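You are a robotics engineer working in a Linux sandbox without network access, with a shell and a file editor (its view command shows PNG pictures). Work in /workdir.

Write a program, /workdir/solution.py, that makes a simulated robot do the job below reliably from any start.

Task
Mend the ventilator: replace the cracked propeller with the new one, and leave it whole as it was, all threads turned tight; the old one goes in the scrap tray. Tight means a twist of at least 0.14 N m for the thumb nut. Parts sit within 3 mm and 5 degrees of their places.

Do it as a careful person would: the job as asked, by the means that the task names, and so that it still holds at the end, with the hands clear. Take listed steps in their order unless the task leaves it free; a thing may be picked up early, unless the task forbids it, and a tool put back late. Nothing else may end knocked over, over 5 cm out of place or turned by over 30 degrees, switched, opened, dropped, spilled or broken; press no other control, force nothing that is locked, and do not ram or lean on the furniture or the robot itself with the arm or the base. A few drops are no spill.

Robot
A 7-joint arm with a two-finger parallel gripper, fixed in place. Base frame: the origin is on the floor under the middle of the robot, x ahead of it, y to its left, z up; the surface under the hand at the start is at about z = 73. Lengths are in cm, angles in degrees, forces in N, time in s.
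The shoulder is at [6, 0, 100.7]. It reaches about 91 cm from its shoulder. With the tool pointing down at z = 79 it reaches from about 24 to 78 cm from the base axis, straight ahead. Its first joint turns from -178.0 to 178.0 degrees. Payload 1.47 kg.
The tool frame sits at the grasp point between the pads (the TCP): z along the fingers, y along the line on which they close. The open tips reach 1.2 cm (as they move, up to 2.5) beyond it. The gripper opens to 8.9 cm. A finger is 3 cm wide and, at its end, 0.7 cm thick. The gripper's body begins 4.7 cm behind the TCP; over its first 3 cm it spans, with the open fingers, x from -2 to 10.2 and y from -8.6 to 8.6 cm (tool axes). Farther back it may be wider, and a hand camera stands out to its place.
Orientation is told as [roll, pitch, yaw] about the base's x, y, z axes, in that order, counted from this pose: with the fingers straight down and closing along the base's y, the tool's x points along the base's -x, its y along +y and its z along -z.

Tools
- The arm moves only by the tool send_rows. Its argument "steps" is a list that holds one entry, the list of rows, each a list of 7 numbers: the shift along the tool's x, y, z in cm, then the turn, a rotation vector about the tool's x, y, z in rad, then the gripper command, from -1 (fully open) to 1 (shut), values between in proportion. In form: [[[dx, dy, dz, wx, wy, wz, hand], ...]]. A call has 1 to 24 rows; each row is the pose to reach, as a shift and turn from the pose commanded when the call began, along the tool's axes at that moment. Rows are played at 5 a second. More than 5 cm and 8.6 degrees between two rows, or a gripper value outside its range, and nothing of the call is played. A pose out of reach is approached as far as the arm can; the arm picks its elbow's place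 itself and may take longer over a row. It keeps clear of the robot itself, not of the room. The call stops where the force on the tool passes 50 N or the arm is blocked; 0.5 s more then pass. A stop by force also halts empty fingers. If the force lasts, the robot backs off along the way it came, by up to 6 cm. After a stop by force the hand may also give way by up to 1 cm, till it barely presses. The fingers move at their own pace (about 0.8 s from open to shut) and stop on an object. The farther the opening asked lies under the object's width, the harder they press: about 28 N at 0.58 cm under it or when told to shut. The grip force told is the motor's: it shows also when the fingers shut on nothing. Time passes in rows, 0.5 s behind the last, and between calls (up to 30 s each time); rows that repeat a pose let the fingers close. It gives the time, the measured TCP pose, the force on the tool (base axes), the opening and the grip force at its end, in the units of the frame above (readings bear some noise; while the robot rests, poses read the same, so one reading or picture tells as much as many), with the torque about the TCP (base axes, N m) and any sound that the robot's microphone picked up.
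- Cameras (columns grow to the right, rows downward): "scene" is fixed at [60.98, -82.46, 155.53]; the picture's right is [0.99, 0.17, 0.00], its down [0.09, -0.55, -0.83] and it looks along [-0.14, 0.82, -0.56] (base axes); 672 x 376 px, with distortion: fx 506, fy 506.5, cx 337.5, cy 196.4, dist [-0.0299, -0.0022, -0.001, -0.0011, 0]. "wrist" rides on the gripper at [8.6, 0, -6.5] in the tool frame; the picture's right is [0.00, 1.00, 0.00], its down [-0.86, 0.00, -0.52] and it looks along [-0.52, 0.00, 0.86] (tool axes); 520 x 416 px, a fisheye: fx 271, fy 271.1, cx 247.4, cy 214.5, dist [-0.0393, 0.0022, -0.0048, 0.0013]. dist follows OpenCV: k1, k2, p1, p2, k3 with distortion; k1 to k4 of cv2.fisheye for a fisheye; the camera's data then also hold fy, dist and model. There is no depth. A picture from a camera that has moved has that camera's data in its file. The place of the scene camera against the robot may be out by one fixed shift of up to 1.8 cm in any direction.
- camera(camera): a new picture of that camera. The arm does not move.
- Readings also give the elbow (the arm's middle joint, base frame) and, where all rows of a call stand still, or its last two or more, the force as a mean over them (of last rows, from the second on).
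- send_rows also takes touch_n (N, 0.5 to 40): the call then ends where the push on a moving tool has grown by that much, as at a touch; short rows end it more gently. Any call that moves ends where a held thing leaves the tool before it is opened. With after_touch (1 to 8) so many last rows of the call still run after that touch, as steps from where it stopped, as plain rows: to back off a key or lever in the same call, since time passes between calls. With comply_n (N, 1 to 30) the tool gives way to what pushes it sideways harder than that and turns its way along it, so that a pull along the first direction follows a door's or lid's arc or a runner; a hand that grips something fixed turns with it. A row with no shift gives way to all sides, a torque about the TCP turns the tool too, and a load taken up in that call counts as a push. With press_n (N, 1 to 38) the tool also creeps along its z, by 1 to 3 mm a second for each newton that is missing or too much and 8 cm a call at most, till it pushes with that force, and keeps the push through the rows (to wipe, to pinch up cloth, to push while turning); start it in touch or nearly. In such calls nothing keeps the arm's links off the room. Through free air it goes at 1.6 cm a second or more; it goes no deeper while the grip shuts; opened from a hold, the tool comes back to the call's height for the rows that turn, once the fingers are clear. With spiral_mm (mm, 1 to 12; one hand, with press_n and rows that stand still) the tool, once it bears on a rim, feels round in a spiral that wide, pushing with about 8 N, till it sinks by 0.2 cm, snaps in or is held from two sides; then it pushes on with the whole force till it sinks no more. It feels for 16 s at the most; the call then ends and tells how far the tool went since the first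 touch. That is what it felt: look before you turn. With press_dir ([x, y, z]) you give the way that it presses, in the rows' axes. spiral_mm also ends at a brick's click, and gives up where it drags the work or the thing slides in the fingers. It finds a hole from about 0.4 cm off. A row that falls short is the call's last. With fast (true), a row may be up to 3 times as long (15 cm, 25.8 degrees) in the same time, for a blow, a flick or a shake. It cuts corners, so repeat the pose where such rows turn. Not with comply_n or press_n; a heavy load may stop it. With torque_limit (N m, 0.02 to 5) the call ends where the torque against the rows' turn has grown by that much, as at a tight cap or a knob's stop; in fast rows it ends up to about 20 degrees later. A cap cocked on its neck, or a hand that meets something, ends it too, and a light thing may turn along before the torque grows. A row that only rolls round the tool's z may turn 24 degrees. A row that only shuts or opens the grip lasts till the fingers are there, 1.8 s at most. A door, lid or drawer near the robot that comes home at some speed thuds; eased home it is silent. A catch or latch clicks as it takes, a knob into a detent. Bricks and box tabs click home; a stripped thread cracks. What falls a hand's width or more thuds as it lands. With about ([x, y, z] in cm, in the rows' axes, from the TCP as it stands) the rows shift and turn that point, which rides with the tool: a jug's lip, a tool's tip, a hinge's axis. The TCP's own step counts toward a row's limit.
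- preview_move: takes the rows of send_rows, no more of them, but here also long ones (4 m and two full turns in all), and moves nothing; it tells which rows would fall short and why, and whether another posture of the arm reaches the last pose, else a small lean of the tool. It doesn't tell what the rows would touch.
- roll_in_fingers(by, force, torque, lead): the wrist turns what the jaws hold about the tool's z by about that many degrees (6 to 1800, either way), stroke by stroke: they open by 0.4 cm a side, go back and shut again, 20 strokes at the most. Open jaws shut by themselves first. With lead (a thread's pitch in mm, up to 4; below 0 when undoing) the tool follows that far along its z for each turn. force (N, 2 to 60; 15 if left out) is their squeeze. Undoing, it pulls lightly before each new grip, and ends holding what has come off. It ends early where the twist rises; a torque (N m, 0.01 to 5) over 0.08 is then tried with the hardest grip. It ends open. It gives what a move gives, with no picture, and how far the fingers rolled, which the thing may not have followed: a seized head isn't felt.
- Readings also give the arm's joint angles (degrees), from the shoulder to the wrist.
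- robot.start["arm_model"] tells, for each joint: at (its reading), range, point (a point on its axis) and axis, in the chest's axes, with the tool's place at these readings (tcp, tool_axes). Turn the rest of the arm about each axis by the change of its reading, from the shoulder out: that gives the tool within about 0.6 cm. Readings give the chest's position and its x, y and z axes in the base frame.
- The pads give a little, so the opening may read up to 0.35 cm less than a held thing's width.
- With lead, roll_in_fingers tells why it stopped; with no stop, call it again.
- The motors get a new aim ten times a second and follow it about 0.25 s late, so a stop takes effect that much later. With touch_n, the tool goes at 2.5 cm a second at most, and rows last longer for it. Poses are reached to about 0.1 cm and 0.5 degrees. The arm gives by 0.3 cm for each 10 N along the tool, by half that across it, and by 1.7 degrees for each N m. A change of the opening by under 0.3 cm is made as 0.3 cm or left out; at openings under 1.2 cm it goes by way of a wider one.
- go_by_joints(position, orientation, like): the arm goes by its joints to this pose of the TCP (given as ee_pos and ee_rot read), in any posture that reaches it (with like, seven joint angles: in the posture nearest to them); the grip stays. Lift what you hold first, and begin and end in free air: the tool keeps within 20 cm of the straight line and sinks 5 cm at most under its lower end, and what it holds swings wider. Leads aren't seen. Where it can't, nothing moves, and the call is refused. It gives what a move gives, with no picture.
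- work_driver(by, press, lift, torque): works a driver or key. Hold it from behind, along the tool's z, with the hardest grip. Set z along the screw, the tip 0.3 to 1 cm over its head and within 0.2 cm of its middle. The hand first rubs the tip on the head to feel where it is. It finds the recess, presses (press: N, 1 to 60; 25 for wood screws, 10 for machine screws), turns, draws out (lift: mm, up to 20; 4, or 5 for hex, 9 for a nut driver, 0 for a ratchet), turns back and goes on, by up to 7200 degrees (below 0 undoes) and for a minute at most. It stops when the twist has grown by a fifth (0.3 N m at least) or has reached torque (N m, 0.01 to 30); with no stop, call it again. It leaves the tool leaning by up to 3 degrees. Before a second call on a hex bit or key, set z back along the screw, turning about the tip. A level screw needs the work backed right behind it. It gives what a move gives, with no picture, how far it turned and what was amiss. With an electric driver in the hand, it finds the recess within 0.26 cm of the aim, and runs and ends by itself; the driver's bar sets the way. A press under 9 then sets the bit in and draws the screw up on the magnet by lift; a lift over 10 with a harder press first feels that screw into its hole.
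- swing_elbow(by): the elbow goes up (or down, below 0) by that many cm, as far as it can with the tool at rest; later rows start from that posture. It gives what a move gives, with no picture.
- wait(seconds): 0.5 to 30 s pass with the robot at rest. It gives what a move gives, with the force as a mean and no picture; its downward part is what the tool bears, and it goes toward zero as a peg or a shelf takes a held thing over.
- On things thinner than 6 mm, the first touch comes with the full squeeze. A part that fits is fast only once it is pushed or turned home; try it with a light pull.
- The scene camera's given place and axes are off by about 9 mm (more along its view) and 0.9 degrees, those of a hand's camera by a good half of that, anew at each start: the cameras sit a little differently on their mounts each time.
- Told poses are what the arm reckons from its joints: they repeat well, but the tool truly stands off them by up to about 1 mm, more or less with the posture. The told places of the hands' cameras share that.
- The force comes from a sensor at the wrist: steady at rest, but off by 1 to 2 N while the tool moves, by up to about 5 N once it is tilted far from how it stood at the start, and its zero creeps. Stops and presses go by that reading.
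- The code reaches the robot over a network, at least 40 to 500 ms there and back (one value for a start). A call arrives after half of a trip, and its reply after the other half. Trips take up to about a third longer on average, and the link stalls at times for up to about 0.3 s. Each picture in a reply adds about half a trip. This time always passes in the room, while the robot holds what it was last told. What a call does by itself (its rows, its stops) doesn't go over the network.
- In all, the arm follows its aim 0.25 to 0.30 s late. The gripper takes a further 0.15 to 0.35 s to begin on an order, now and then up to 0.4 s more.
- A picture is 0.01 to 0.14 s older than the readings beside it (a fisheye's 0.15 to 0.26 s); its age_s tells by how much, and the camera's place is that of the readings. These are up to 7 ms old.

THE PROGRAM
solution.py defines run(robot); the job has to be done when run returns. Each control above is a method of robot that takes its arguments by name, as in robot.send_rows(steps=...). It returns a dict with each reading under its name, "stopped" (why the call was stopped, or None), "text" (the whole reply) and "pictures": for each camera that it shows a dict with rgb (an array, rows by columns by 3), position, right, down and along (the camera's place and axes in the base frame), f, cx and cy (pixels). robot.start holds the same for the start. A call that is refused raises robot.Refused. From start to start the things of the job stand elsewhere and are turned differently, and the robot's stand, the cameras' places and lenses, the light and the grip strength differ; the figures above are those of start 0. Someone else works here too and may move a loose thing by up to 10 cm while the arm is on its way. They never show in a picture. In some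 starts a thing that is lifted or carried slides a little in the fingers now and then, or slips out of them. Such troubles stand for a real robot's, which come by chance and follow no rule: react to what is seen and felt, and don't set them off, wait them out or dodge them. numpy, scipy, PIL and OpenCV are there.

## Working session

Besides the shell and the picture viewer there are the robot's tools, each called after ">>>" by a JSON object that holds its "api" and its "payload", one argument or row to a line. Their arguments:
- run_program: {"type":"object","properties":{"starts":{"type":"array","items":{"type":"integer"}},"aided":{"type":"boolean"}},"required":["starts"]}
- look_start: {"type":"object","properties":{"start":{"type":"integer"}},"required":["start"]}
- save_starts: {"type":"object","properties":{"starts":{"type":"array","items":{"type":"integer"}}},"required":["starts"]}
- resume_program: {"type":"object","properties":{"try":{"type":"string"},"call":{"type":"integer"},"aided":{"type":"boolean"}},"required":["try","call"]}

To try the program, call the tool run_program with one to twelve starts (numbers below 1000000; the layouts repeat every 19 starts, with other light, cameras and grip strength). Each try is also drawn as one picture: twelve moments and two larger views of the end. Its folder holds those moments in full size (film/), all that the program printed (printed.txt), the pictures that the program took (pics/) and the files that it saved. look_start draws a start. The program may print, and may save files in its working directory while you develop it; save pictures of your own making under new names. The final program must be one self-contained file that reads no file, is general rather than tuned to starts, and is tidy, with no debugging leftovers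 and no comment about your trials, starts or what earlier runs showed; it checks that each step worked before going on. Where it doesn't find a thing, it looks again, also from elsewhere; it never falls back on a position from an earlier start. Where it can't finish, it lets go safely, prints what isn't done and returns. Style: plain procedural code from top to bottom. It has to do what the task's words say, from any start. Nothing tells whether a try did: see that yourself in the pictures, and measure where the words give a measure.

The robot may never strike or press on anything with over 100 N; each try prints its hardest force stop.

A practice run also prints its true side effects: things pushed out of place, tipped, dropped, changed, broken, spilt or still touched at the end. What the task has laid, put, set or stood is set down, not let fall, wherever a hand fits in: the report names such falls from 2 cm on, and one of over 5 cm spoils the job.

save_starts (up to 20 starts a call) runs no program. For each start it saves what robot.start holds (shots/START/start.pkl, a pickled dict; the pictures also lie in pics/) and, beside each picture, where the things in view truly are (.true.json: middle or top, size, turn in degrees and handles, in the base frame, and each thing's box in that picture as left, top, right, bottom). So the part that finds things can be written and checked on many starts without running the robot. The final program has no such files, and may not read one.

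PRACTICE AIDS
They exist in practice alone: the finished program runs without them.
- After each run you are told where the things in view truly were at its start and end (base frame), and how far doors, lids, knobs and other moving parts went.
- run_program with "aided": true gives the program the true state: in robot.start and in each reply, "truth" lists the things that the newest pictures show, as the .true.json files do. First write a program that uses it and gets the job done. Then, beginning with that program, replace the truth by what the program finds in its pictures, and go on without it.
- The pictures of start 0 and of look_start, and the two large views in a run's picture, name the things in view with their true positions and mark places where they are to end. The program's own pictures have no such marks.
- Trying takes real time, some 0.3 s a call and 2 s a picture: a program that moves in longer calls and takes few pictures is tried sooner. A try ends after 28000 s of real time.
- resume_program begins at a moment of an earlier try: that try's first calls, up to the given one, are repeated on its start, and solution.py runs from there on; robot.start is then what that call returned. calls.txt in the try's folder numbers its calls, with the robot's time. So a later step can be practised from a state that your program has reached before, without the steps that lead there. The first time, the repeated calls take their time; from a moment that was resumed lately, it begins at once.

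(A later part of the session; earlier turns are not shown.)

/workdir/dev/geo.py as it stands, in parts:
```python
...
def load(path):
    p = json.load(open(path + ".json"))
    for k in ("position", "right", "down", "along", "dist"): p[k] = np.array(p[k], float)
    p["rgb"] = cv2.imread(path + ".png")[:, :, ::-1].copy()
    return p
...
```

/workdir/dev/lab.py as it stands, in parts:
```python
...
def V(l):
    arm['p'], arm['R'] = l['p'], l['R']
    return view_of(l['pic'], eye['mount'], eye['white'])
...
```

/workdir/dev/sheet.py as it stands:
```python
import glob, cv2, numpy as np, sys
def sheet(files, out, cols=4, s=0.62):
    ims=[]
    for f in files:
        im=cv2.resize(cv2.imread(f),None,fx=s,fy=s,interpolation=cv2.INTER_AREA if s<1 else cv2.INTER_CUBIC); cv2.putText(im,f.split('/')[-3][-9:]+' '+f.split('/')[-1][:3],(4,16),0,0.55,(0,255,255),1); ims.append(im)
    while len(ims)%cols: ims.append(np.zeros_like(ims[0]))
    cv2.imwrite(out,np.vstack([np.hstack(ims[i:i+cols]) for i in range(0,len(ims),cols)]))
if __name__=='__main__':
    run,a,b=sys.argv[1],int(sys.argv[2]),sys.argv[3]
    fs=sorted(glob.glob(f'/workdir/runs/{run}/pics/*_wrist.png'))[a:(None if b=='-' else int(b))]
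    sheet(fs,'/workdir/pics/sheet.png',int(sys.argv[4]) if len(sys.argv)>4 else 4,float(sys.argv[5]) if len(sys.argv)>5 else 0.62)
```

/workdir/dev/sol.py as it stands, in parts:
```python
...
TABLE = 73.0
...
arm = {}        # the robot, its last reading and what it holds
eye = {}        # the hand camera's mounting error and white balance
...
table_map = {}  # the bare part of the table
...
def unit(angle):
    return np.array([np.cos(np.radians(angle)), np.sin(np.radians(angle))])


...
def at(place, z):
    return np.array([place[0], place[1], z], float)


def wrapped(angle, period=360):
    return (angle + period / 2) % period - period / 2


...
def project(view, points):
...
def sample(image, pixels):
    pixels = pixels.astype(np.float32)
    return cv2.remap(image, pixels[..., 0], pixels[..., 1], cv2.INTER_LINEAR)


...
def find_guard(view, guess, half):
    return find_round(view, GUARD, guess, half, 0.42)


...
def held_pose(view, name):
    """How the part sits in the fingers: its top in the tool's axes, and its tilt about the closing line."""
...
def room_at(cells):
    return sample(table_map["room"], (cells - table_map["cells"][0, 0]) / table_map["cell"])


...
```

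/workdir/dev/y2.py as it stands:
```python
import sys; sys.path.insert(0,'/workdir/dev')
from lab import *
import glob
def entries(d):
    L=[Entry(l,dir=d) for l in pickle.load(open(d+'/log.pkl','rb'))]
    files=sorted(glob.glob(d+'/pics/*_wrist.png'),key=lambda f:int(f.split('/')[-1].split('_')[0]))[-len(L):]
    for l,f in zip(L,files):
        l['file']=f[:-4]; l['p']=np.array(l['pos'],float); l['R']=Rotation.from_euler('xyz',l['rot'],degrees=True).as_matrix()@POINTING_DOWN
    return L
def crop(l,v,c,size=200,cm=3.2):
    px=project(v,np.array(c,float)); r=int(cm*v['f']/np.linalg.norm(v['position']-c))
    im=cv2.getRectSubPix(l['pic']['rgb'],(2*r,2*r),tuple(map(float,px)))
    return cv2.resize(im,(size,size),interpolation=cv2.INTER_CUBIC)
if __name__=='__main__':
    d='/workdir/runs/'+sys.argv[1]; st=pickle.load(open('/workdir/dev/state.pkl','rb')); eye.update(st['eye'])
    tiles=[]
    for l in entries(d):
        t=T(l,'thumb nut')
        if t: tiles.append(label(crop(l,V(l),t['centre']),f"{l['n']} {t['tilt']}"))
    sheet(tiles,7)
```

>>> {"api": "run_program", "payload": {
  "starts": [212,213,214,215,216,217,218,219,220,221,222,223],
  "aided": false
}}

```text
start 212: the program ran to its end; ended at 765 s after 261 calls; force stops 0; side effects: none; picture: runs/059_start212/film.png
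truly, at the start (base frame, cm): ventilator middle [53.8, 32.5, 79.6], turned -40.0 degrees; new propeller middle [66.9, 12.0, 74.6], turned 20.0 degrees; thumb nut middle [53.8, 32.5, 86.1], turned -40.0 degrees; wire guard middle [53.8, 32.5, 87.5], turned -40.0 degrees; cracked propeller middle [53.8, 32.5, 83.4], turned -40.0 degrees; scrap top [32.5, 49.3, 73.4], turned -12.0 degrees
truly, at the end (base frame, cm): ventilator middle [53.8, 32.5, 79.6], turned -40.0 degrees; new propeller middle [53.7, 32.5, 83.4], turned -47.0 degrees; thumb nut middle [53.8, 32.5, 86.1], turned -160.0 degrees; wire guard middle [53.8, 32.5, 87.5], turned -40.0 degrees; cracked propeller middle [32.4, 49.3, 75.0], turned 36.0 degrees; scrap top [32.5, 49.3, 73.4], turned -12.0 degrees; scrap tray middle [32.5, 49.3, 74.2], turned -12.0 degrees
The ventilator is mended.

start 213: the program ran to its end; ended at 762 s after 294 calls; force stops 0; side effects: none; picture: runs/059_start213/film.png
truly, at the start (base frame, cm): ventilator middle [47.6, 36.7, 79.6], turned -71.0 degrees; new propeller middle [68.0, 16.3, 74.6], turned 124.0 degrees; thumb nut middle [47.6, 36.7, 86.1], turned -71.0 degrees; wire guard middle [47.6, 36.7, 87.5], turned -71.0 degrees; cracked propeller middle [47.6, 36.7, 83.4], turned -71.0 degrees; scrap top [23.9, 50.0, 73.4], turned -52.0 degrees
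truly, at the end (base frame, cm): ventilator middle [47.6, 36.7, 79.6], turned -72.0 degrees; new propeller middle [47.6, 36.7, 83.4], turned -171.0 degrees; thumb nut middle [47.6, 36.7, 86.1], turned -56.0 degrees; wire guard middle [47.6, 36.7, 87.5], turned -71.0 degrees; cracked propeller middle [24.0, 50.2, 75.0], turned -45.0 degrees; scrap top [23.9, 50.0, 73.4], turned -52.0 degrees; scrap tray middle [23.9, 50.0, 74.2], turned -52.0 degrees
The nut is not in the fingers; looking for it.
The ventilator is mended.

start 214: the program ran to its end; ended at 765 s after 268 calls; force stops 0; side effects: none; picture: runs/059_start214/film.png
truly, at the start (base frame, cm): ventilator middle [58.1, 41.6, 79.6], turned -47.0 degrees; new propeller middle [66.8, 8.7, 74.6], turned -34.0 degrees; thumb nut middle [58.1, 41.6, 86.1], turned -47.0 degrees; wire guard middle [58.1, 41.6, 87.5], turned -47.0 degrees; cracked propeller middle [58.1, 41.6, 83.4], turned -47.0 degrees; scrap top [28.5, 47.6, 73.4], turned -31.0 degrees
truly, at the end (base frame, cm): ventilator middle [58.1, 41.6, 79.6], turned -47.0 degrees; new propeller middle [58.1, 41.6, 83.4], turned -54.0 degrees; thumb nut middle [58.1, 41.6, 86.1], turned 12.0 degrees; wire guard middle [58.1, 41.6, 87.5], turned -47.0 degrees; cracked propeller middle [28.5, 47.6, 75.0], turned 40.0 degrees; scrap top [28.5, 47.6, 73.4], turned -31.0 degrees; scrap tray middle [28.5, 47.6, 74.2], turned -31.0 degrees
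The ventilator is mended.

start 215: the program ran to its end; ended at 735 s after 250 calls; force stops 0; side effects: none; picture: runs/059_start215/film.png
truly, at the start (base frame, cm): ventilator middle [52.8, 39.4, 79.6], turned -41.0 degrees; new propeller middle [67.0, 20.1, 74.6], turned -141.0 degrees; thumb nut middle [52.8, 39.4, 86.1], turned -41.0 degrees; wire guard middle [52.8, 39.4, 87.5], turned -41.0 degrees; cracked propeller middle [52.8, 39.4, 83.4], turned -41.0 degrees; scrap top [30.5, 59.9, 73.4], turned -55.0 degrees; scrap tray middle [30.5, 59.9, 74.2], turned -55.0 degrees
truly, at the end (base frame, cm): ventilator middle [52.8, 39.3, 79.6], turned -41.0 degrees; new propeller middle [52.8, 39.3, 83.4], turned -138.0 degrees; thumb nut middle [52.8, 39.3, 86.1], turned 23.0 degrees; wire guard middle [52.8, 39.3, 87.5], turned -41.0 degrees; cracked propeller middle [30.4, 60.1, 75.0], turned 45.0 degrees; scrap top [30.5, 59.9, 73.4], turned -55.0 degrees
The ventilator is mended.

start 216: the program ran to its end; ended at 694 s after 258 calls; force stops 0; side effects: none; picture: runs/059_start216/film.png
truly, at the start (base frame, cm): ventilator middle [46.3, 33.2, 79.6], turned -46.0 degrees; new propeller middle [55.4, 7.8, 74.6], turned -171.0 degrees; thumb nut middle [46.3, 33.2, 86.1], turned -46.0 degrees; wire guard middle [46.3, 33.2, 87.5], turned -46.0 degrees; cracked propeller middle [46.3, 33.2, 83.4], turned -46.0 degrees; scrap top [25.7, 47.9, 73.4], turned -23.0 degrees
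truly, at the end (base frame, cm): ventilator middle [46.2, 33.2, 79.6], turned -46.0 degrees; new propeller middle [46.2, 33.2, 83.4], turned 128.0 degrees; thumb nut middle [46.2, 33.2, 86.1], turned 17.0 degrees; wire guard middle [46.2, 33.2, 87.5], turned -46.0 degrees; cracked propeller middle [25.5, 48.0, 75.0], turned 44.0 degrees; scrap top [25.7, 47.9, 73.4], turned -23.0 degrees; scrap tray middle [25.7, 47.9, 74.2], turned -23.0 degrees
The ventilator is mended.

start 217: the program ran to its end; ended at 787 s after 271 calls; force stops 0; side effects: none; picture: runs/059_start217/film.png
truly, at the start (base frame, cm): ventilator middle [55.9, 41.4, 79.6], turned -43.0 degrees; new propeller middle [69.3, 18.6, 74.6], turned -164.0 degrees; thumb nut middle [55.9, 41.4, 86.1], turned -43.0 degrees; wire guard middle [55.9, 41.4, 87.5], turned -43.0 degrees; cracked propeller middle [55.9, 41.4, 83.4], turned -43.0 degrees; scrap top [32.1, 53.1, 73.4], turned -58.0 degrees
truly, at the end (base frame, cm): ventilator middle [55.9, 41.4, 79.6], turned -43.0 degrees; new propeller middle [55.9, 41.4, 83.4], turned 129.0 degrees; thumb nut middle [55.9, 41.4, 86.1], turned 23.0 degrees; wire guard middle [55.9, 41.4, 87.5], turned -43.0 degrees; cracked propeller middle [31.8, 52.9, 75.0], turned 40.0 degrees; scrap top [32.1, 53.1, 73.4], turned -58.0 degrees; scrap tray middle [32.1, 53.1, 74.2], turned -58.0 degrees
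The ventilator is mended.

start 218: the program ran to its end; ended at 681 s after 256 calls; force stops 0; side effects: none; picture: runs/059_start218/film.png
truly, at the start (base frame, cm): ventilator middle [46.9, 45.2, 79.6], turned -57.0 degrees; new propeller middle [66.4, 21.3, 74.6], turned -170.0 degrees; thumb nut middle [46.9, 45.2, 86.1], turned -57.0 degrees; wire guard middle [46.9, 45.2, 87.5], turned -57.0 degrees; cracked propeller middle [46.9, 45.2, 83.4], turned -57.0 degrees; scrap top [17.6, 57.9, 73.4], turned -67.0 degrees
truly, at the end (base frame, cm): ventilator middle [46.9, 45.2, 79.6], turned -57.0 degrees; new propeller middle [46.8, 45.2, 83.4], turned -156.0 degrees; thumb nut middle [46.9, 45.2, 86.1], turned 5.0 degrees; wire guard middle [46.9, 45.2, 87.5], turned -50.0 degrees; cracked propeller middle [17.7, 58.0, 75.0], turned -34.0 degrees; scrap top [17.6, 57.9, 73.4], turned -67.0 degrees
The ventilator is mended.

start 219: the program ran to its end; ended at 752 s after 251 calls; force stops 0; side effects: none; picture: runs/059_start219/film.png
truly, at the start (base frame, cm): ventilator middle [45.2, 29.0, 79.6], turned -48.0 degrees; new propeller middle [64.5, 12.4, 74.6], turned 80.0 degrees; thumb nut middle [45.2, 29.0, 86.1], turned -48.0 degrees; wire guard middle [45.2, 29.0, 87.5], turned -48.0 degrees; cracked propeller middle [45.2, 29.0, 83.4], turned -48.0 degrees; scrap top [23.3, 44.7, 73.4], turned -27.0 degrees
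truly, at the end (base frame, cm): ventilator middle [45.2, 29.0, 79.6], turned -48.0 degrees; new propeller middle [45.1, 29.0, 83.4], turned 36.0 degrees; thumb nut middle [45.2, 29.0, 86.1], turned 14.0 degrees; wire guard middle [45.2, 29.0, 87.5], turned -48.0 degrees; cracked propeller middle [23.2, 44.7, 75.0], turned 44.0 degrees; scrap top [23.3, 44.7, 73.4], turned -27.0 degrees; scrap tray middle [23.3, 44.7, 74.2], turned -27.0 degrees
The ventilator is mended.

start 220: the program ran to its end; ended at 773 s after 254 calls; force stops 0; side effects: none; picture: runs/059_start220/film.png
truly, at the start (base frame, cm): ventilator middle [44.5, 49.6, 79.6], turned -46.0 degrees; new propeller middle [69.0, 28.2, 74.6], turned 47.0 degrees; thumb nut middle [44.5, 49.6, 86.1], turned -46.0 degrees; wire guard middle [44.5, 49.6, 87.5], turned -46.0 degrees; cracked propeller middle [44.5, 49.6, 83.4], turned -46.0 degrees; scrap top [23.0, 67.3, 73.4], turned -15.0 degrees
truly, at the end (base frame, cm): ventilator middle [44.5, 49.6, 79.6], turned -47.0 degrees; new propeller middle [44.5, 49.6, 83.4], turned 128.0 degrees; thumb nut middle [44.5, 49.6, 86.1], turned -169.0 degrees; wire guard middle [44.5, 49.6, 87.5], turned -46.0 degrees; cracked propeller middle [23.0, 67.4, 75.0], turned 47.0 degrees; scrap top [23.0, 67.3, 73.4], turned -15.0 degrees
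The ventilator is mended.

start 221: the program ran to its end; ended at 728 s after 254 calls; force stops 0; side effects: none; picture: runs/059_start221/film.png
truly, at the start (base frame, cm): ventilator middle [44.2, 35.0, 79.6], turned -40.0 degrees; new propeller middle [60.1, 13.1, 74.6], turned 92.0 degrees; thumb nut middle [44.2, 35.0, 86.1], turned -40.0 degrees; wire guard middle [44.2, 35.0, 87.5], turned -40.0 degrees; cracked propeller middle [44.2, 35.0, 83.4], turned -40.0 degrees; scrap top [25.5, 52.1, 73.4], turned -47.0 degrees
truly, at the end (base frame, cm): ventilator middle [44.2, 35.0, 79.6], turned -39.0 degrees; new propeller middle [44.1, 35.0, 83.4], turned 40.0 degrees; thumb nut middle [44.2, 35.0, 86.1], turned 25.0 degrees; wire guard middle [44.2, 35.0, 87.5], turned -39.0 degrees; cracked propeller middle [25.6, 52.2, 75.0], turned 46.0 degrees; scrap top [25.5, 52.1, 73.4], turned -47.0 degrees; scrap tray middle [25.5, 52.1, 74.2], turned -47.0 degrees
The ventilator is mended.

start 222: the program ran to its end; ended at 749 s after 256 calls; force stops 0; side effects: none; picture: runs/059_start222/film.png
truly, at the start (base frame, cm): ventilator middle [41.8, 44.5, 79.6], turned -43.0 degrees; new propeller middle [59.4, 26.8, 74.6], turned 75.0 degrees; thumb nut middle [41.8, 44.5, 86.1], turned -43.0 degrees; wire guard middle [41.8, 44.5, 87.5], turned -43.0 degrees; cracked propeller middle [41.8, 44.5, 83.4], turned -43.0 degrees; scrap top [24.4, 64.1, 73.4], turned -66.0 degrees
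truly, at the end (base frame, cm): ventilator middle [41.8, 44.5, 79.6], turned -43.0 degrees; new propeller middle [41.7, 44.5, 83.4], turned 129.0 degrees; thumb nut middle [41.8, 44.5, 86.1], turned -179.0 degrees; wire guard middle [41.8, 44.5, 87.5], turned -43.0 degrees; cracked propeller middle [24.3, 64.2, 75.0], turned 50.0 degrees; scrap top [24.4, 64.1, 73.4], turned -66.0 degrees
The ventilator is mended.

start 223: the program ran to its end; ended at 573 s after 258 calls; force stops 0; side effects: none; picture: runs/059_start223/film.png
truly, at the start (base frame, cm): ventilator middle [46.6, 31.3, 79.6], turned -24.0 degrees; new propeller middle [68.4, 6.8, 74.6], turned -139.0 degrees; thumb nut middle [46.6, 31.3, 86.1], turned -24.0 degrees; wire guard middle [46.6, 31.3, 87.5], turned -24.0 degrees; cracked propeller middle [46.6, 31.3, 83.4], turned -24.0 degrees; scrap top [29.1, 54.5, 73.4], turned -49.0 degrees
truly, at the end (base frame, cm): ventilator middle [46.5, 31.2, 79.6], turned -24.0 degrees; new propeller middle [63.0, -6.0, 74.6], turned -121.0 degrees; thumb nut middle [18.0, -0.1, 5.6], turned -180.0 degrees; wire guard middle [48.6, 8.7, 75.2], turned -23.0 degrees; cracked propeller middle [29.0, 54.6, 75.0], turned 39.0 degrees; scrap top [29.1, 54.5, 73.4], turned -49.0 degrees
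The nut is not in the fingers; looking for it.
Looked round, but the nut is not to be found; the propeller has to come off.
Stopped: the nut is neither on the table nor in the housing. Not done: screw the nut on tight, snap the guard on
```

View /workdir/runs/059_start223/film.png

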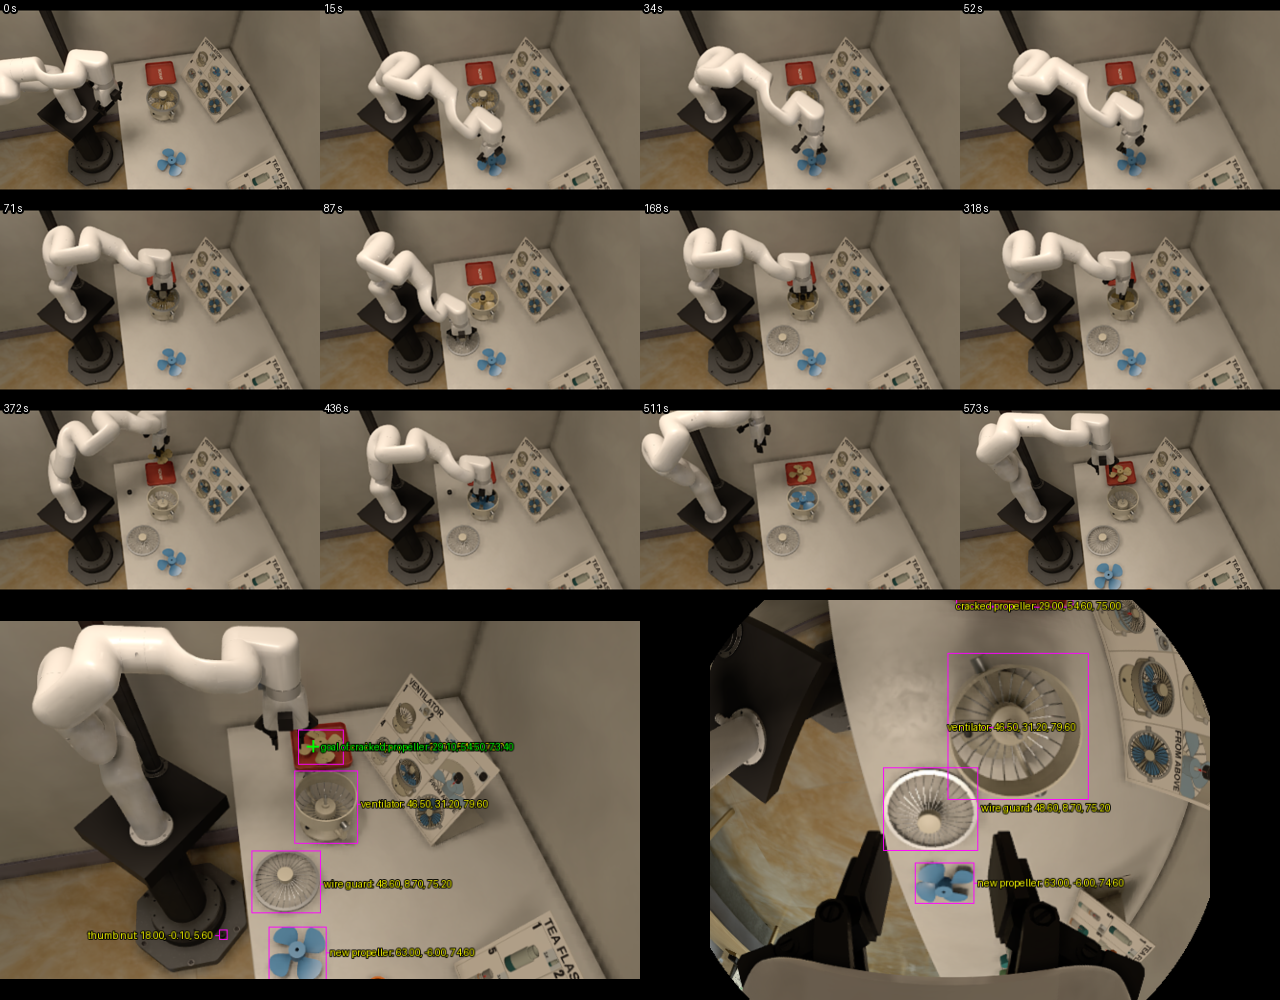

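```bash
cd /workdir; python3 - <<'E'
import glob, json, sys
sys.path.insert(0,'dev')
from sheet import sheet
for r in ('059_start223','059_start218'):
    fs=sorted(glob.glob(f'runs/{r}/pics/*_wrist.png'))
    print(r)
    for i,f in enumerate(fs):
        j=json.load(open(f[:-4]+'.json'))
        if i>14: print(i,f[-13:-10],[round(x,1) for x in j['position']],end=' | ')
    print()
fs=sorted(glob.glob('runs/059_start223/pics/*_wrist.png'))
sheet(fs[33:45],'pics/sheet.png')
fs=sorted(glob.glob('runs/059_start218/pics/*_wrist.png'))
sheet([fs[15],fs[16],fs[17],fs[18]]+fs[-8:],'pics/z218.png')
E
```

```text
059_start223
15 059 [37.6, 32.5, 100.2] | 16 064 [41.7, 38.2, 100.5] | 17 091 [41.0, 37.6, 100.4] | 18 093 [41.0, 37.6, 100.4] | 19 126 [21.0, 51.7, 100.4] | 20 129 [20.5, 53.7, 100.4] | 21 132 [37.9, 30.4, 100.5] | 22 134 [37.9, 30.4, 100.5] | 23 139 [42.0, 38.4, 100.4] | 24 141 [42.0, 38.4, 100.4] | 25 152 [20.4, 53.7, 100.3] | 26 161 [20.5, 53.7, 100.3] | 27 163 [20.5, 53.7, 100.4] | 28 166 [38.0, 30.5, 100.4] | 29 171 [67.4, 15.3, 100.4] | 30 175 [67.4, 15.3, 90.8] | 31 178 [67.4, 15.4, 86.5] | 32 181 [67.5, 15.3, 83.7] | 33 188 [42.6, 38.9, 100.4] | 34 192 [42.5, 38.9, 98.0] | 35 202 [42.6, 38.9, 100.4] | 36 204 [42.6, 38.9, 100.4] | 37 208 [13.3, 29.9, 100.4] | 38 213 [13.4, 29.8, 89.5] | 39 217 [13.3, 29.9, 85.1] | 40 220 [13.4, 29.7, 82.4] | 41 229 [13.4, 29.7, 100.4] | 42 232 [15.5, 24.8, 100.5] | 43 238 [28.2, 36.4, 100.4] | 44 242 [15.5, 24.7, 110.4] | 45 245 [16.1, 36.8, 110.4] | 46 248 [28.2, 36.4, 116.4] | 47 253 [15.6, 24.7, 118.5] | 48 257 [42.5, 38.8, 100.3] | 49 259 [42.5, 38.8, 100.3] | 50 278 [42.9, 39.0, 100.5] | 51 281 [41.4, 38.0, 100.4] | 52 284 [53.4, 36.5, 100.4] | 53 288 [51.9, 24.4, 100.4] | 
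059_start218
15 062 [38.7, 44.3, 100.4] | 16 064 [38.7, 44.3, 100.4] | 17 069 [40.4, 50.8, 100.4] | 18 095 [41.3, 50.4, 100.3] | 19 097 [41.3, 50.4, 100.3] | 20 126 [10.0, 58.1, 100.4] | 21 129 [38.3, 46.1, 100.4] | 22 131 [38.3, 46.1, 100.4] | 23 135 [38.4, 45.9, 100.4] | 24 138 [38.4, 45.9, 100.4] | 25 147 [9.6, 55.2, 100.4] | 26 157 [9.5, 55.2, 100.4] | 27 159 [9.5, 55.2, 100.4] | 28 162 [38.9, 42.5, 100.2] | 29 167 [58.8, 25.0, 100.4] | 30 171 [58.7, 25.0, 90.7] | 31 174 [58.7, 25.0, 86.5] | 32 177 [58.7, 25.0, 83.7] | 33 184 [38.4, 46.9, 100.4] | 34 188 [38.4, 47.0, 98.0] | 35 197 [38.4, 46.9, 100.4] | 36 199 [38.4, 46.9, 100.4] | 37 203 [20.4, 30.8, 100.5] | 38 208 [20.6, 31.4, 89.4] | 39 212 [20.7, 31.6, 85.2] | 40 216 [20.6, 31.7, 82.3] | 41 222 [38.7, 42.7, 100.4] | 42 225 [38.8, 42.5, 96.4] | 43 249 [55.4, 46.8, 100.4] | 44 251 [55.4, 46.8, 100.4] | 45 256 [37.9, 25.2, 100.3] | 46 260 [37.9, 25.4, 91.6] | 47 264 [37.9, 25.3, 87.4] | 48 267 [37.9, 25.4, 84.6] | 49 273 [40.3, 50.8, 100.2] | 50 277 [40.4, 50.8, 99.8] | 51 287 [40.3, 50.6, 100.2] | 
```

View /workdir/pics/sheet.png

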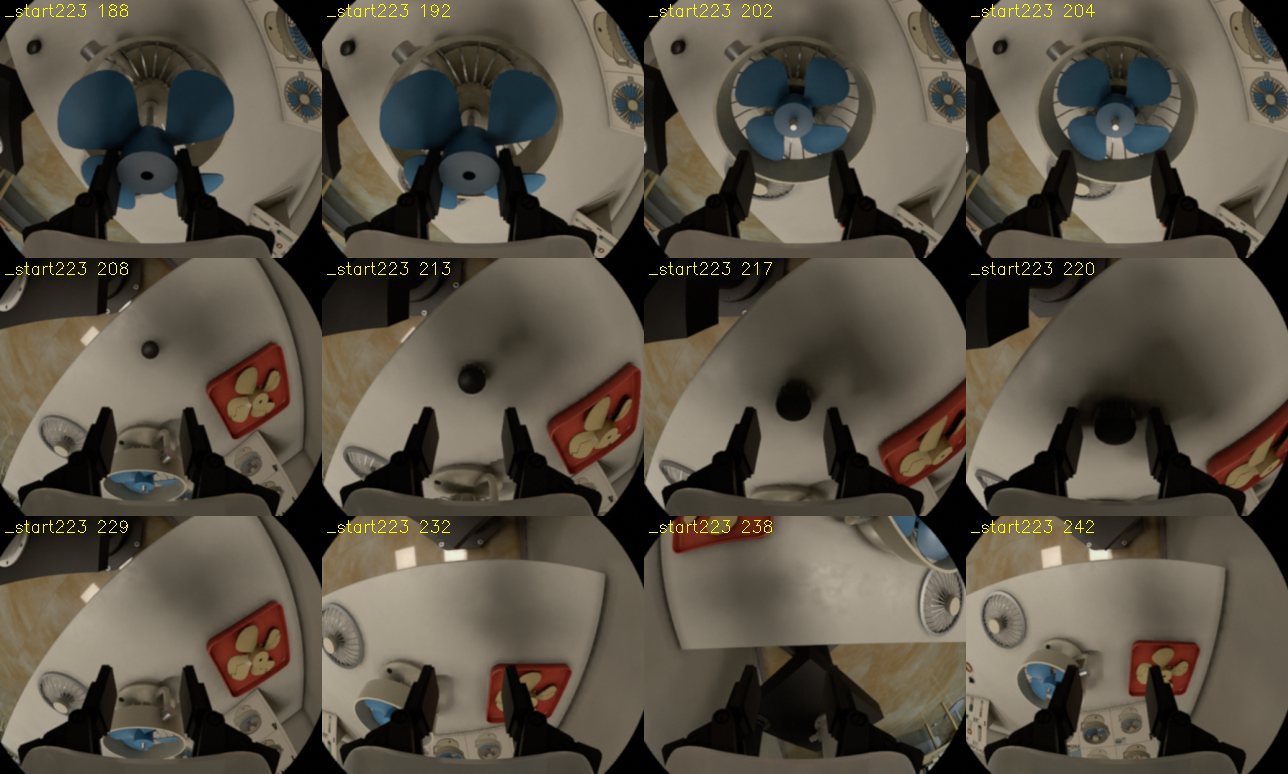

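View /workdir/pics/z218.png

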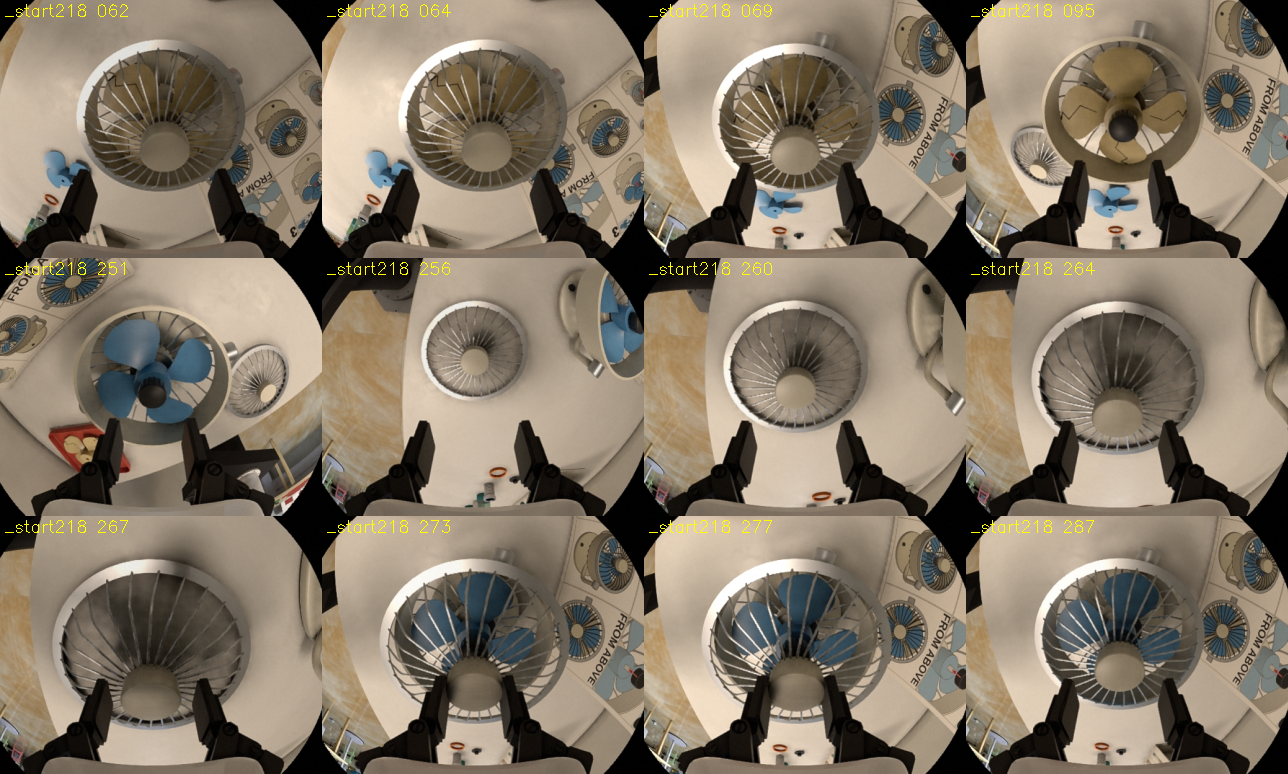

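```bash
cd /workdir/dev; cat > y21.py <<'E'
from y2 import *
import os
for d in sorted(glob.glob('/workdir/runs/03[689]_*')+glob.glob('/workdir/runs/04[02]_*')):
    L=pickle.load(open(d+'/log.pkl','rb')); seq=[]
    for l in L:
        t=T(l,'wire guard')
        if not t: continue
        held=abs(l['gap']-4.32)<0.3 and 'guard' in l['tag']
        key=('H%d'%round(wrapped(t['yaw']-l['rot'][2])) if held else ('V' if t['centre'][2]>85 else 'T')+'%d'%t['yaw'])
        if not seq or seq[-1]!=key: seq.append(key)
    f=d+'/state_scrap_cracked_propeller.pkl'; st=pickle.load(open(f,'rb')); table_map.update(st['table_map'])
    room=room_at(st['where']['nut'][None,None,:2])[0,0]
    s2=pickle.load(open(d+'/state_remove_nut.pkl','rb')); first=int(seq[0][1:])
    park=[int(k[1:]) for k in seq if k[0]=='T'][0]
    print(d[-12:],'room %.1f'%room,'park err %.0f'%wrapped(park-first-s2['heading']['guard']),'end err %.0f'%wrapped(int(seq[-1][1:])-first),seq)
E
python3 y21.py
```

```text
/036_start49 room 6.7 park err -0 end err -1 ['V-46', 'T-61', 'H-6', 'V-47']
/036_start52 room 7.3 park err 0 end err 0 ['V-24', 'T-44', 'H26', 'V-24']
/036_start64 room 6.5 park err -0 end err 0 ['V-46', 'T-66', 'H4', 'V-46']
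/036_start69 room 7.0 park err 0 end err 0 ['V-40', 'T-55', 'H10', 'V-40']
/036_start72 room 6.7 park err -0 end err 0 ['V-46', 'T-66', 'H-1', 'H0', 'V-46']
/036_start73 room 7.3 park err -0 end err 0 ['V-57', 'T-77', 'H-16', 'H-17', 'V-57']
/038_start52 room 7.3 park err 0 end err 1 ['V-24', 'T-44', 'H26', 'V-23']
/038_start74 room 6.7 park err 0 end err -1 ['V-31', 'T-21', 'H9', 'V-32']
/038_start75 room 6.7 park err 0 end err 0 ['V-33', 'T-43', 'H12', 'V-33']
/038_start76 room 8.2 park err -0 end err 0 ['V-76', 'T-71', 'H-21', 'V-76']
/038_start77 room 7.0 park err -0 end err 0 ['V-47', 'T-47', 'H13', 'V-47']
/038_start78 room 6.7 park err 0 end err 5 ['V-49', 'T-63', 'H6', 'V-44']
/038_start79 room 9.0 park err -0 end err 0 ['V-40', 'T-55', 'H15', 'H16', 'V-40']
/038_start80 room 6.7 park err 0 end err 0 ['V-71', 'T-86', 'H-21', 'V-71']
/038_start81 room 6.3 park err 0 end err 0 ['V-47', 'T-32', 'H3', 'V-47']
/038_start82 room 6.7 park err 0 end err 1 ['V-41', 'T-51', 'H9', 'H10', 'V-40']
/038_start83 room 6.6 park err 3 end err 3 ['V-46', 'T-63', 'H7', 'V-43']
/038_start84 room 6.7 park err 1 end err 0 ['V-43', 'T-27', 'H7', 'H8', 'V-43']
/039_start85 room 6.7 park err 0 end err 0 ['V-57', 'T-47', 'H-18', 'V-57']
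/039_start86 room 5.9 park err -1 end err 0 ['V-48', 'T-59', 'H7', 'H6', 'V-48']
/039_start87 room 6.7 park err 0 end err -1 ['V-46', 'T-61', 'H-6', 'V-47']
/039_start88 room 6.9 park err -0 end err 6 ['V-40', 'T-55', 'T-49', 'H-14', 'V-34']
/039_start89 room 4.8 park err -4 end err -4 ['V-43', 'T-57', 'H-7', 'V-47']
/039_start90 room 7.3 park err 1 end err 0 ['V-24', 'T-23', 'H27', 'V-24']
/039_start91 room 6.6 park err -0 end err 0 ['V-46', 'T-66', 'H0', 'V-46']
/039_start92 room 7.4 park err 0 end err 0 ['V-57', 'T-77', 'H-17', 'H-18', 'V-57']
/039_start93 room 6.5 park err 0 end err 0 ['V-31', 'T-21', 'H10', 'H9', 'V-31']
/039_start94 room 6.7 park err 0 end err 0 ['V-33', 'T-43', 'H12', 'V-33']
/039_start95 room 6.7 park err 0 end err 0 ['V-76', 'T-31', 'H-21', 'V-76']
/039_start96 room 6.7 park err 0 end err 0 ['V-47', 'T-42', 'H13', 'V-47']
040_start100 room 6.7 park err -0 end err 0 ['V-47', 'T-32', 'H3', 'V-47']
040_start101 room 6.7 park err 1 end err 1 ['V-41', 'T-51', 'H8', 'V-40']
040_start102 room 6.6 park err 0 end err 0 ['V-46', 'T-66', 'H4', 'V-46']
040_start103 room 6.6 park err 0 end err 0 ['V-43', 'T-53', 'H7', 'V-43']
040_start104 room 6.7 park err 2 end err 9 ['V-57', 'T-45', 'H-10', 'T-39', 'H-8', 'H-9', 'V-48']
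040_start105 room 6.2 park err -0 end err 0 ['V-48', 'T-58', 'H7', 'H6', 'V-48']
040_start106 room 6.7 park err -0 end err -1 ['V-46', 'T-61', 'H-6', 'V-47']
040_start107 room 6.7 park err 0 end err 0 ['V-40', 'T-55', 'H10', 'V-40']
040_start108 room 4.8 park err -1 end err -1 ['V-43', 'T-54', 'H-4', 'V-44']
/040_start97 room 6.7 park err 0 end err 1 ['V-49', 'T-64', 'H1', 'V-48']
/040_start98 room 9.0 park err -2 end err -4 ['V-40', 'T-58', 'H10', 'V-44']
/040_start99 room 6.7 park err -0 end err 0 ['V-71', 'T-86', 'H-21', 'V-71']
042_start200 room 6.2 park err -1 end err -11 ['V-48', 'T-59']
042_start202 room 7.1 park err 0 end err 0 ['V-40', 'T-55', 'H11', 'H10', 'V-40']
042_start208 room 6.7 park err 1 end err 0 ['V-33', 'T-42', 'H12', 'V-33']
```

```bash
cd /workdir/dev; cat > y22.py <<'E'
from y2 import *
import os
D=[]
for d in sorted(glob.glob('/workdir/runs/03[689]_*')+glob.glob('/workdir/runs/04[02]_*')):
    st=pickle.load(open(d+'/state_remove_guard.pkl','rb')); eye.update(st['eye'])
    for l in entries(d):
        t=T(l,'wire guard')
        if not t: continue
        kind='start' if l['tag'].endswith('prepare/look') else 'held' if 'fit_guard/line_up' in l['tag'] else 'table' if l['tag'].endswith('put_guard_on/handle/take/approach/locate/search/look') else None
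        if kind is None: continue
        v=V(l); top=np.array(t['centre'])+[0,0,2.21]
        if kind=='held':
            arm.update(p=l['p'],R=l['R']); est=l['p']+l['R']@held_pose(v,'guard')[0]
        elif kind=='start': est=st['where']['guard']
        else: est=find_guard(v,at(top,TABLE+4.42),3)
        v.pop('slopes'); v.pop('picture'); v['image']=v['image'].astype(np.float16)
        D.append(dict(run=d[-12:],kind=kind,v=v,top=top,est=est,yaw=t['yaw']))
pickle.dump(D,open('/tmp/spk.pkl','wb')); print(len(D))
E
python3 y22.py; cat > y23.py <<'E'
from y2 import *
D=pickle.load(open('/tmp/spk.pkl','rb'))
for x in D: x['v']['image']=x['v']['image'].astype(np.float32)
A=np.arange(0,360,0.5)
def ring(v,top,r,dep):
    pts=np.column_stack([top[:2]+r*unit(A).T,np.full(len(A),top[2]-dep)])
    light=np.log(sample(v['image'],project(v,pts[None])).mean(2)+0.05)
    return np.abs(light-cv2.GaussianBlur(light,(0,0),5))[0]
S=[x for x in D if x['kind']=='table']
sp=np.mean([np.abs(np.fft.rfft(ring(x['v'],x['top'],6,2.3))) for x in S],0); print('harmonic',[(int(k),round(float(sp[k]),1)) for k in np.argsort(-sp[10:])[:5]+10]); N=int(np.argmax(sp[10:])+10)
for r in (3,4,5,6,7,7.7):
    best=[(abs(np.mean([ (ring(x['v'],x['top'],r,dep)*np.exp(1j*N*np.radians(A-x['yaw']))).mean() for x in D[::2]])),dep) for dep in np.arange(1,3.8,0.1)]
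    print(r,np.round(max(best),3))
E
python3 y23.py
```

```text
185
harmonic [(30, 7.0), (29, 3.6), (31, 2.8), (28, 2.1), (60, 1.9)]
3 [0.009 1.8  ]
4 [0.021 1.8  ]
5 [0.028 1.9  ]
6 [0.032 2.   ]
7 [0.016 2.4  ]
7.7 [0.014 2.9  ]
```

```bash
cd /workdir/dev; cat > y24.py <<'E'
from y2 import *
D=pickle.load(open('/tmp/spk.pkl','rb'))
for x in D: x['v']['image']=x['v']['image'].astype(np.float32)
def phase(v,top,dome,mode):
    A=np.arange(0,360,0.5)
    pts=np.array([[at(top[:2]+r*unit(a),top[2]-dep) for a in A] for r,dep in dome])
    light=np.log(sample(v['image'],project(v,pts)).mean(2)+0.05)
    w=np.abs(light-cv2.medianBlur(light.astype(np.float32),5)) if mode==2 else np.abs(light-cv2.blur(light,(24,1))) if mode==1 else np.minimum(np.abs(light-cv2.blur(light,(24,1))),0.2)
    z=(w*np.exp(30j*np.radians(A))).mean()
    return np.degrees(np.angle(z))/30,abs(z)
for dome in ([(4,1.8),(5,1.9),(6,2.05)],[(4.5,1.85),(5,1.9),(5.5,2.0),(6,2.05),(6.5,2.2),(7,2.4)]):
  for mode in (1,3):
    for key in ('top','est'):
        out=''
        for kind in ('start','table','held'):
            R=np.array([(wrapped(p-x['yaw'],12),a) for x in D if x['kind']==kind and x[key] is not None for p,a in [phase(x['v'],np.array(x[key]),dome,mode)]])
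            m=np.degrees(np.angle(np.exp(30j*np.radians(R[:,0])).mean()))/30; e=wrapped(R[:,0]-m,12)
            out+=f' | {kind} m {m:.1f} sd {e.std():.1f} max {np.abs(e).max():.1f} amp {R[:,1].min():.3f}'
        print(len(dome),mode,key,out)
E
python3 y24.py
```

```text
3 1 top  | start m 4.2 sd 0.4 max 0.8 amp 0.018 | table m 4.1 sd 0.6 max 2.4 amp 0.003 | held m 4.2 sd 0.6 max 2.0 amp 0.011
3 1 est  | start m 4.0 sd 0.4 max 0.8 amp 0.021 | table m 4.2 sd 0.3 max 0.8 amp 0.005 | held m 4.0 sd 0.7 max 3.3 amp 0.007
3 3 top  | start m 4.1 sd 0.4 max 1.1 amp 0.006 | table m 4.0 sd 0.6 max 2.8 amp 0.003 | held m 4.0 sd 0.6 max 1.6 amp 0.003
3 3 est  | start m 4.2 sd 0.4 max 0.8 amp 0.005 | table m 4.1 sd 0.3 max 0.8 amp 0.005 | held m 4.0 sd 0.7 max 2.3 amp 0.000
6 1 top  | start m 3.8 sd 0.3 max 0.7 amp 0.017 | table m 3.4 sd 0.5 max 1.8 amp 0.004 | held m 3.6 sd 0.5 max 1.7 amp 0.011
6 1 est  | start m 3.6 sd 0.3 max 0.7 amp 0.020 | table m 3.4 sd 0.3 max 0.8 amp 0.007 | held m 3.5 sd 0.6 max 2.5 amp 0.007
6 3 top  | start m 3.6 sd 0.4 max 0.8 amp 0.006 | table m 3.3 sd 0.5 max 1.7 amp 0.003 | held m 3.5 sd 0.5 max 1.5 amp 0.003
6 3 est  | start m 3.6 sd 0.4 max 0.7 amp 0.007 | table m 3.4 sd 0.3 max 0.8 amp 0.007 | held m 3.5 sd 0.5 max 1.4 amp 0.001
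```

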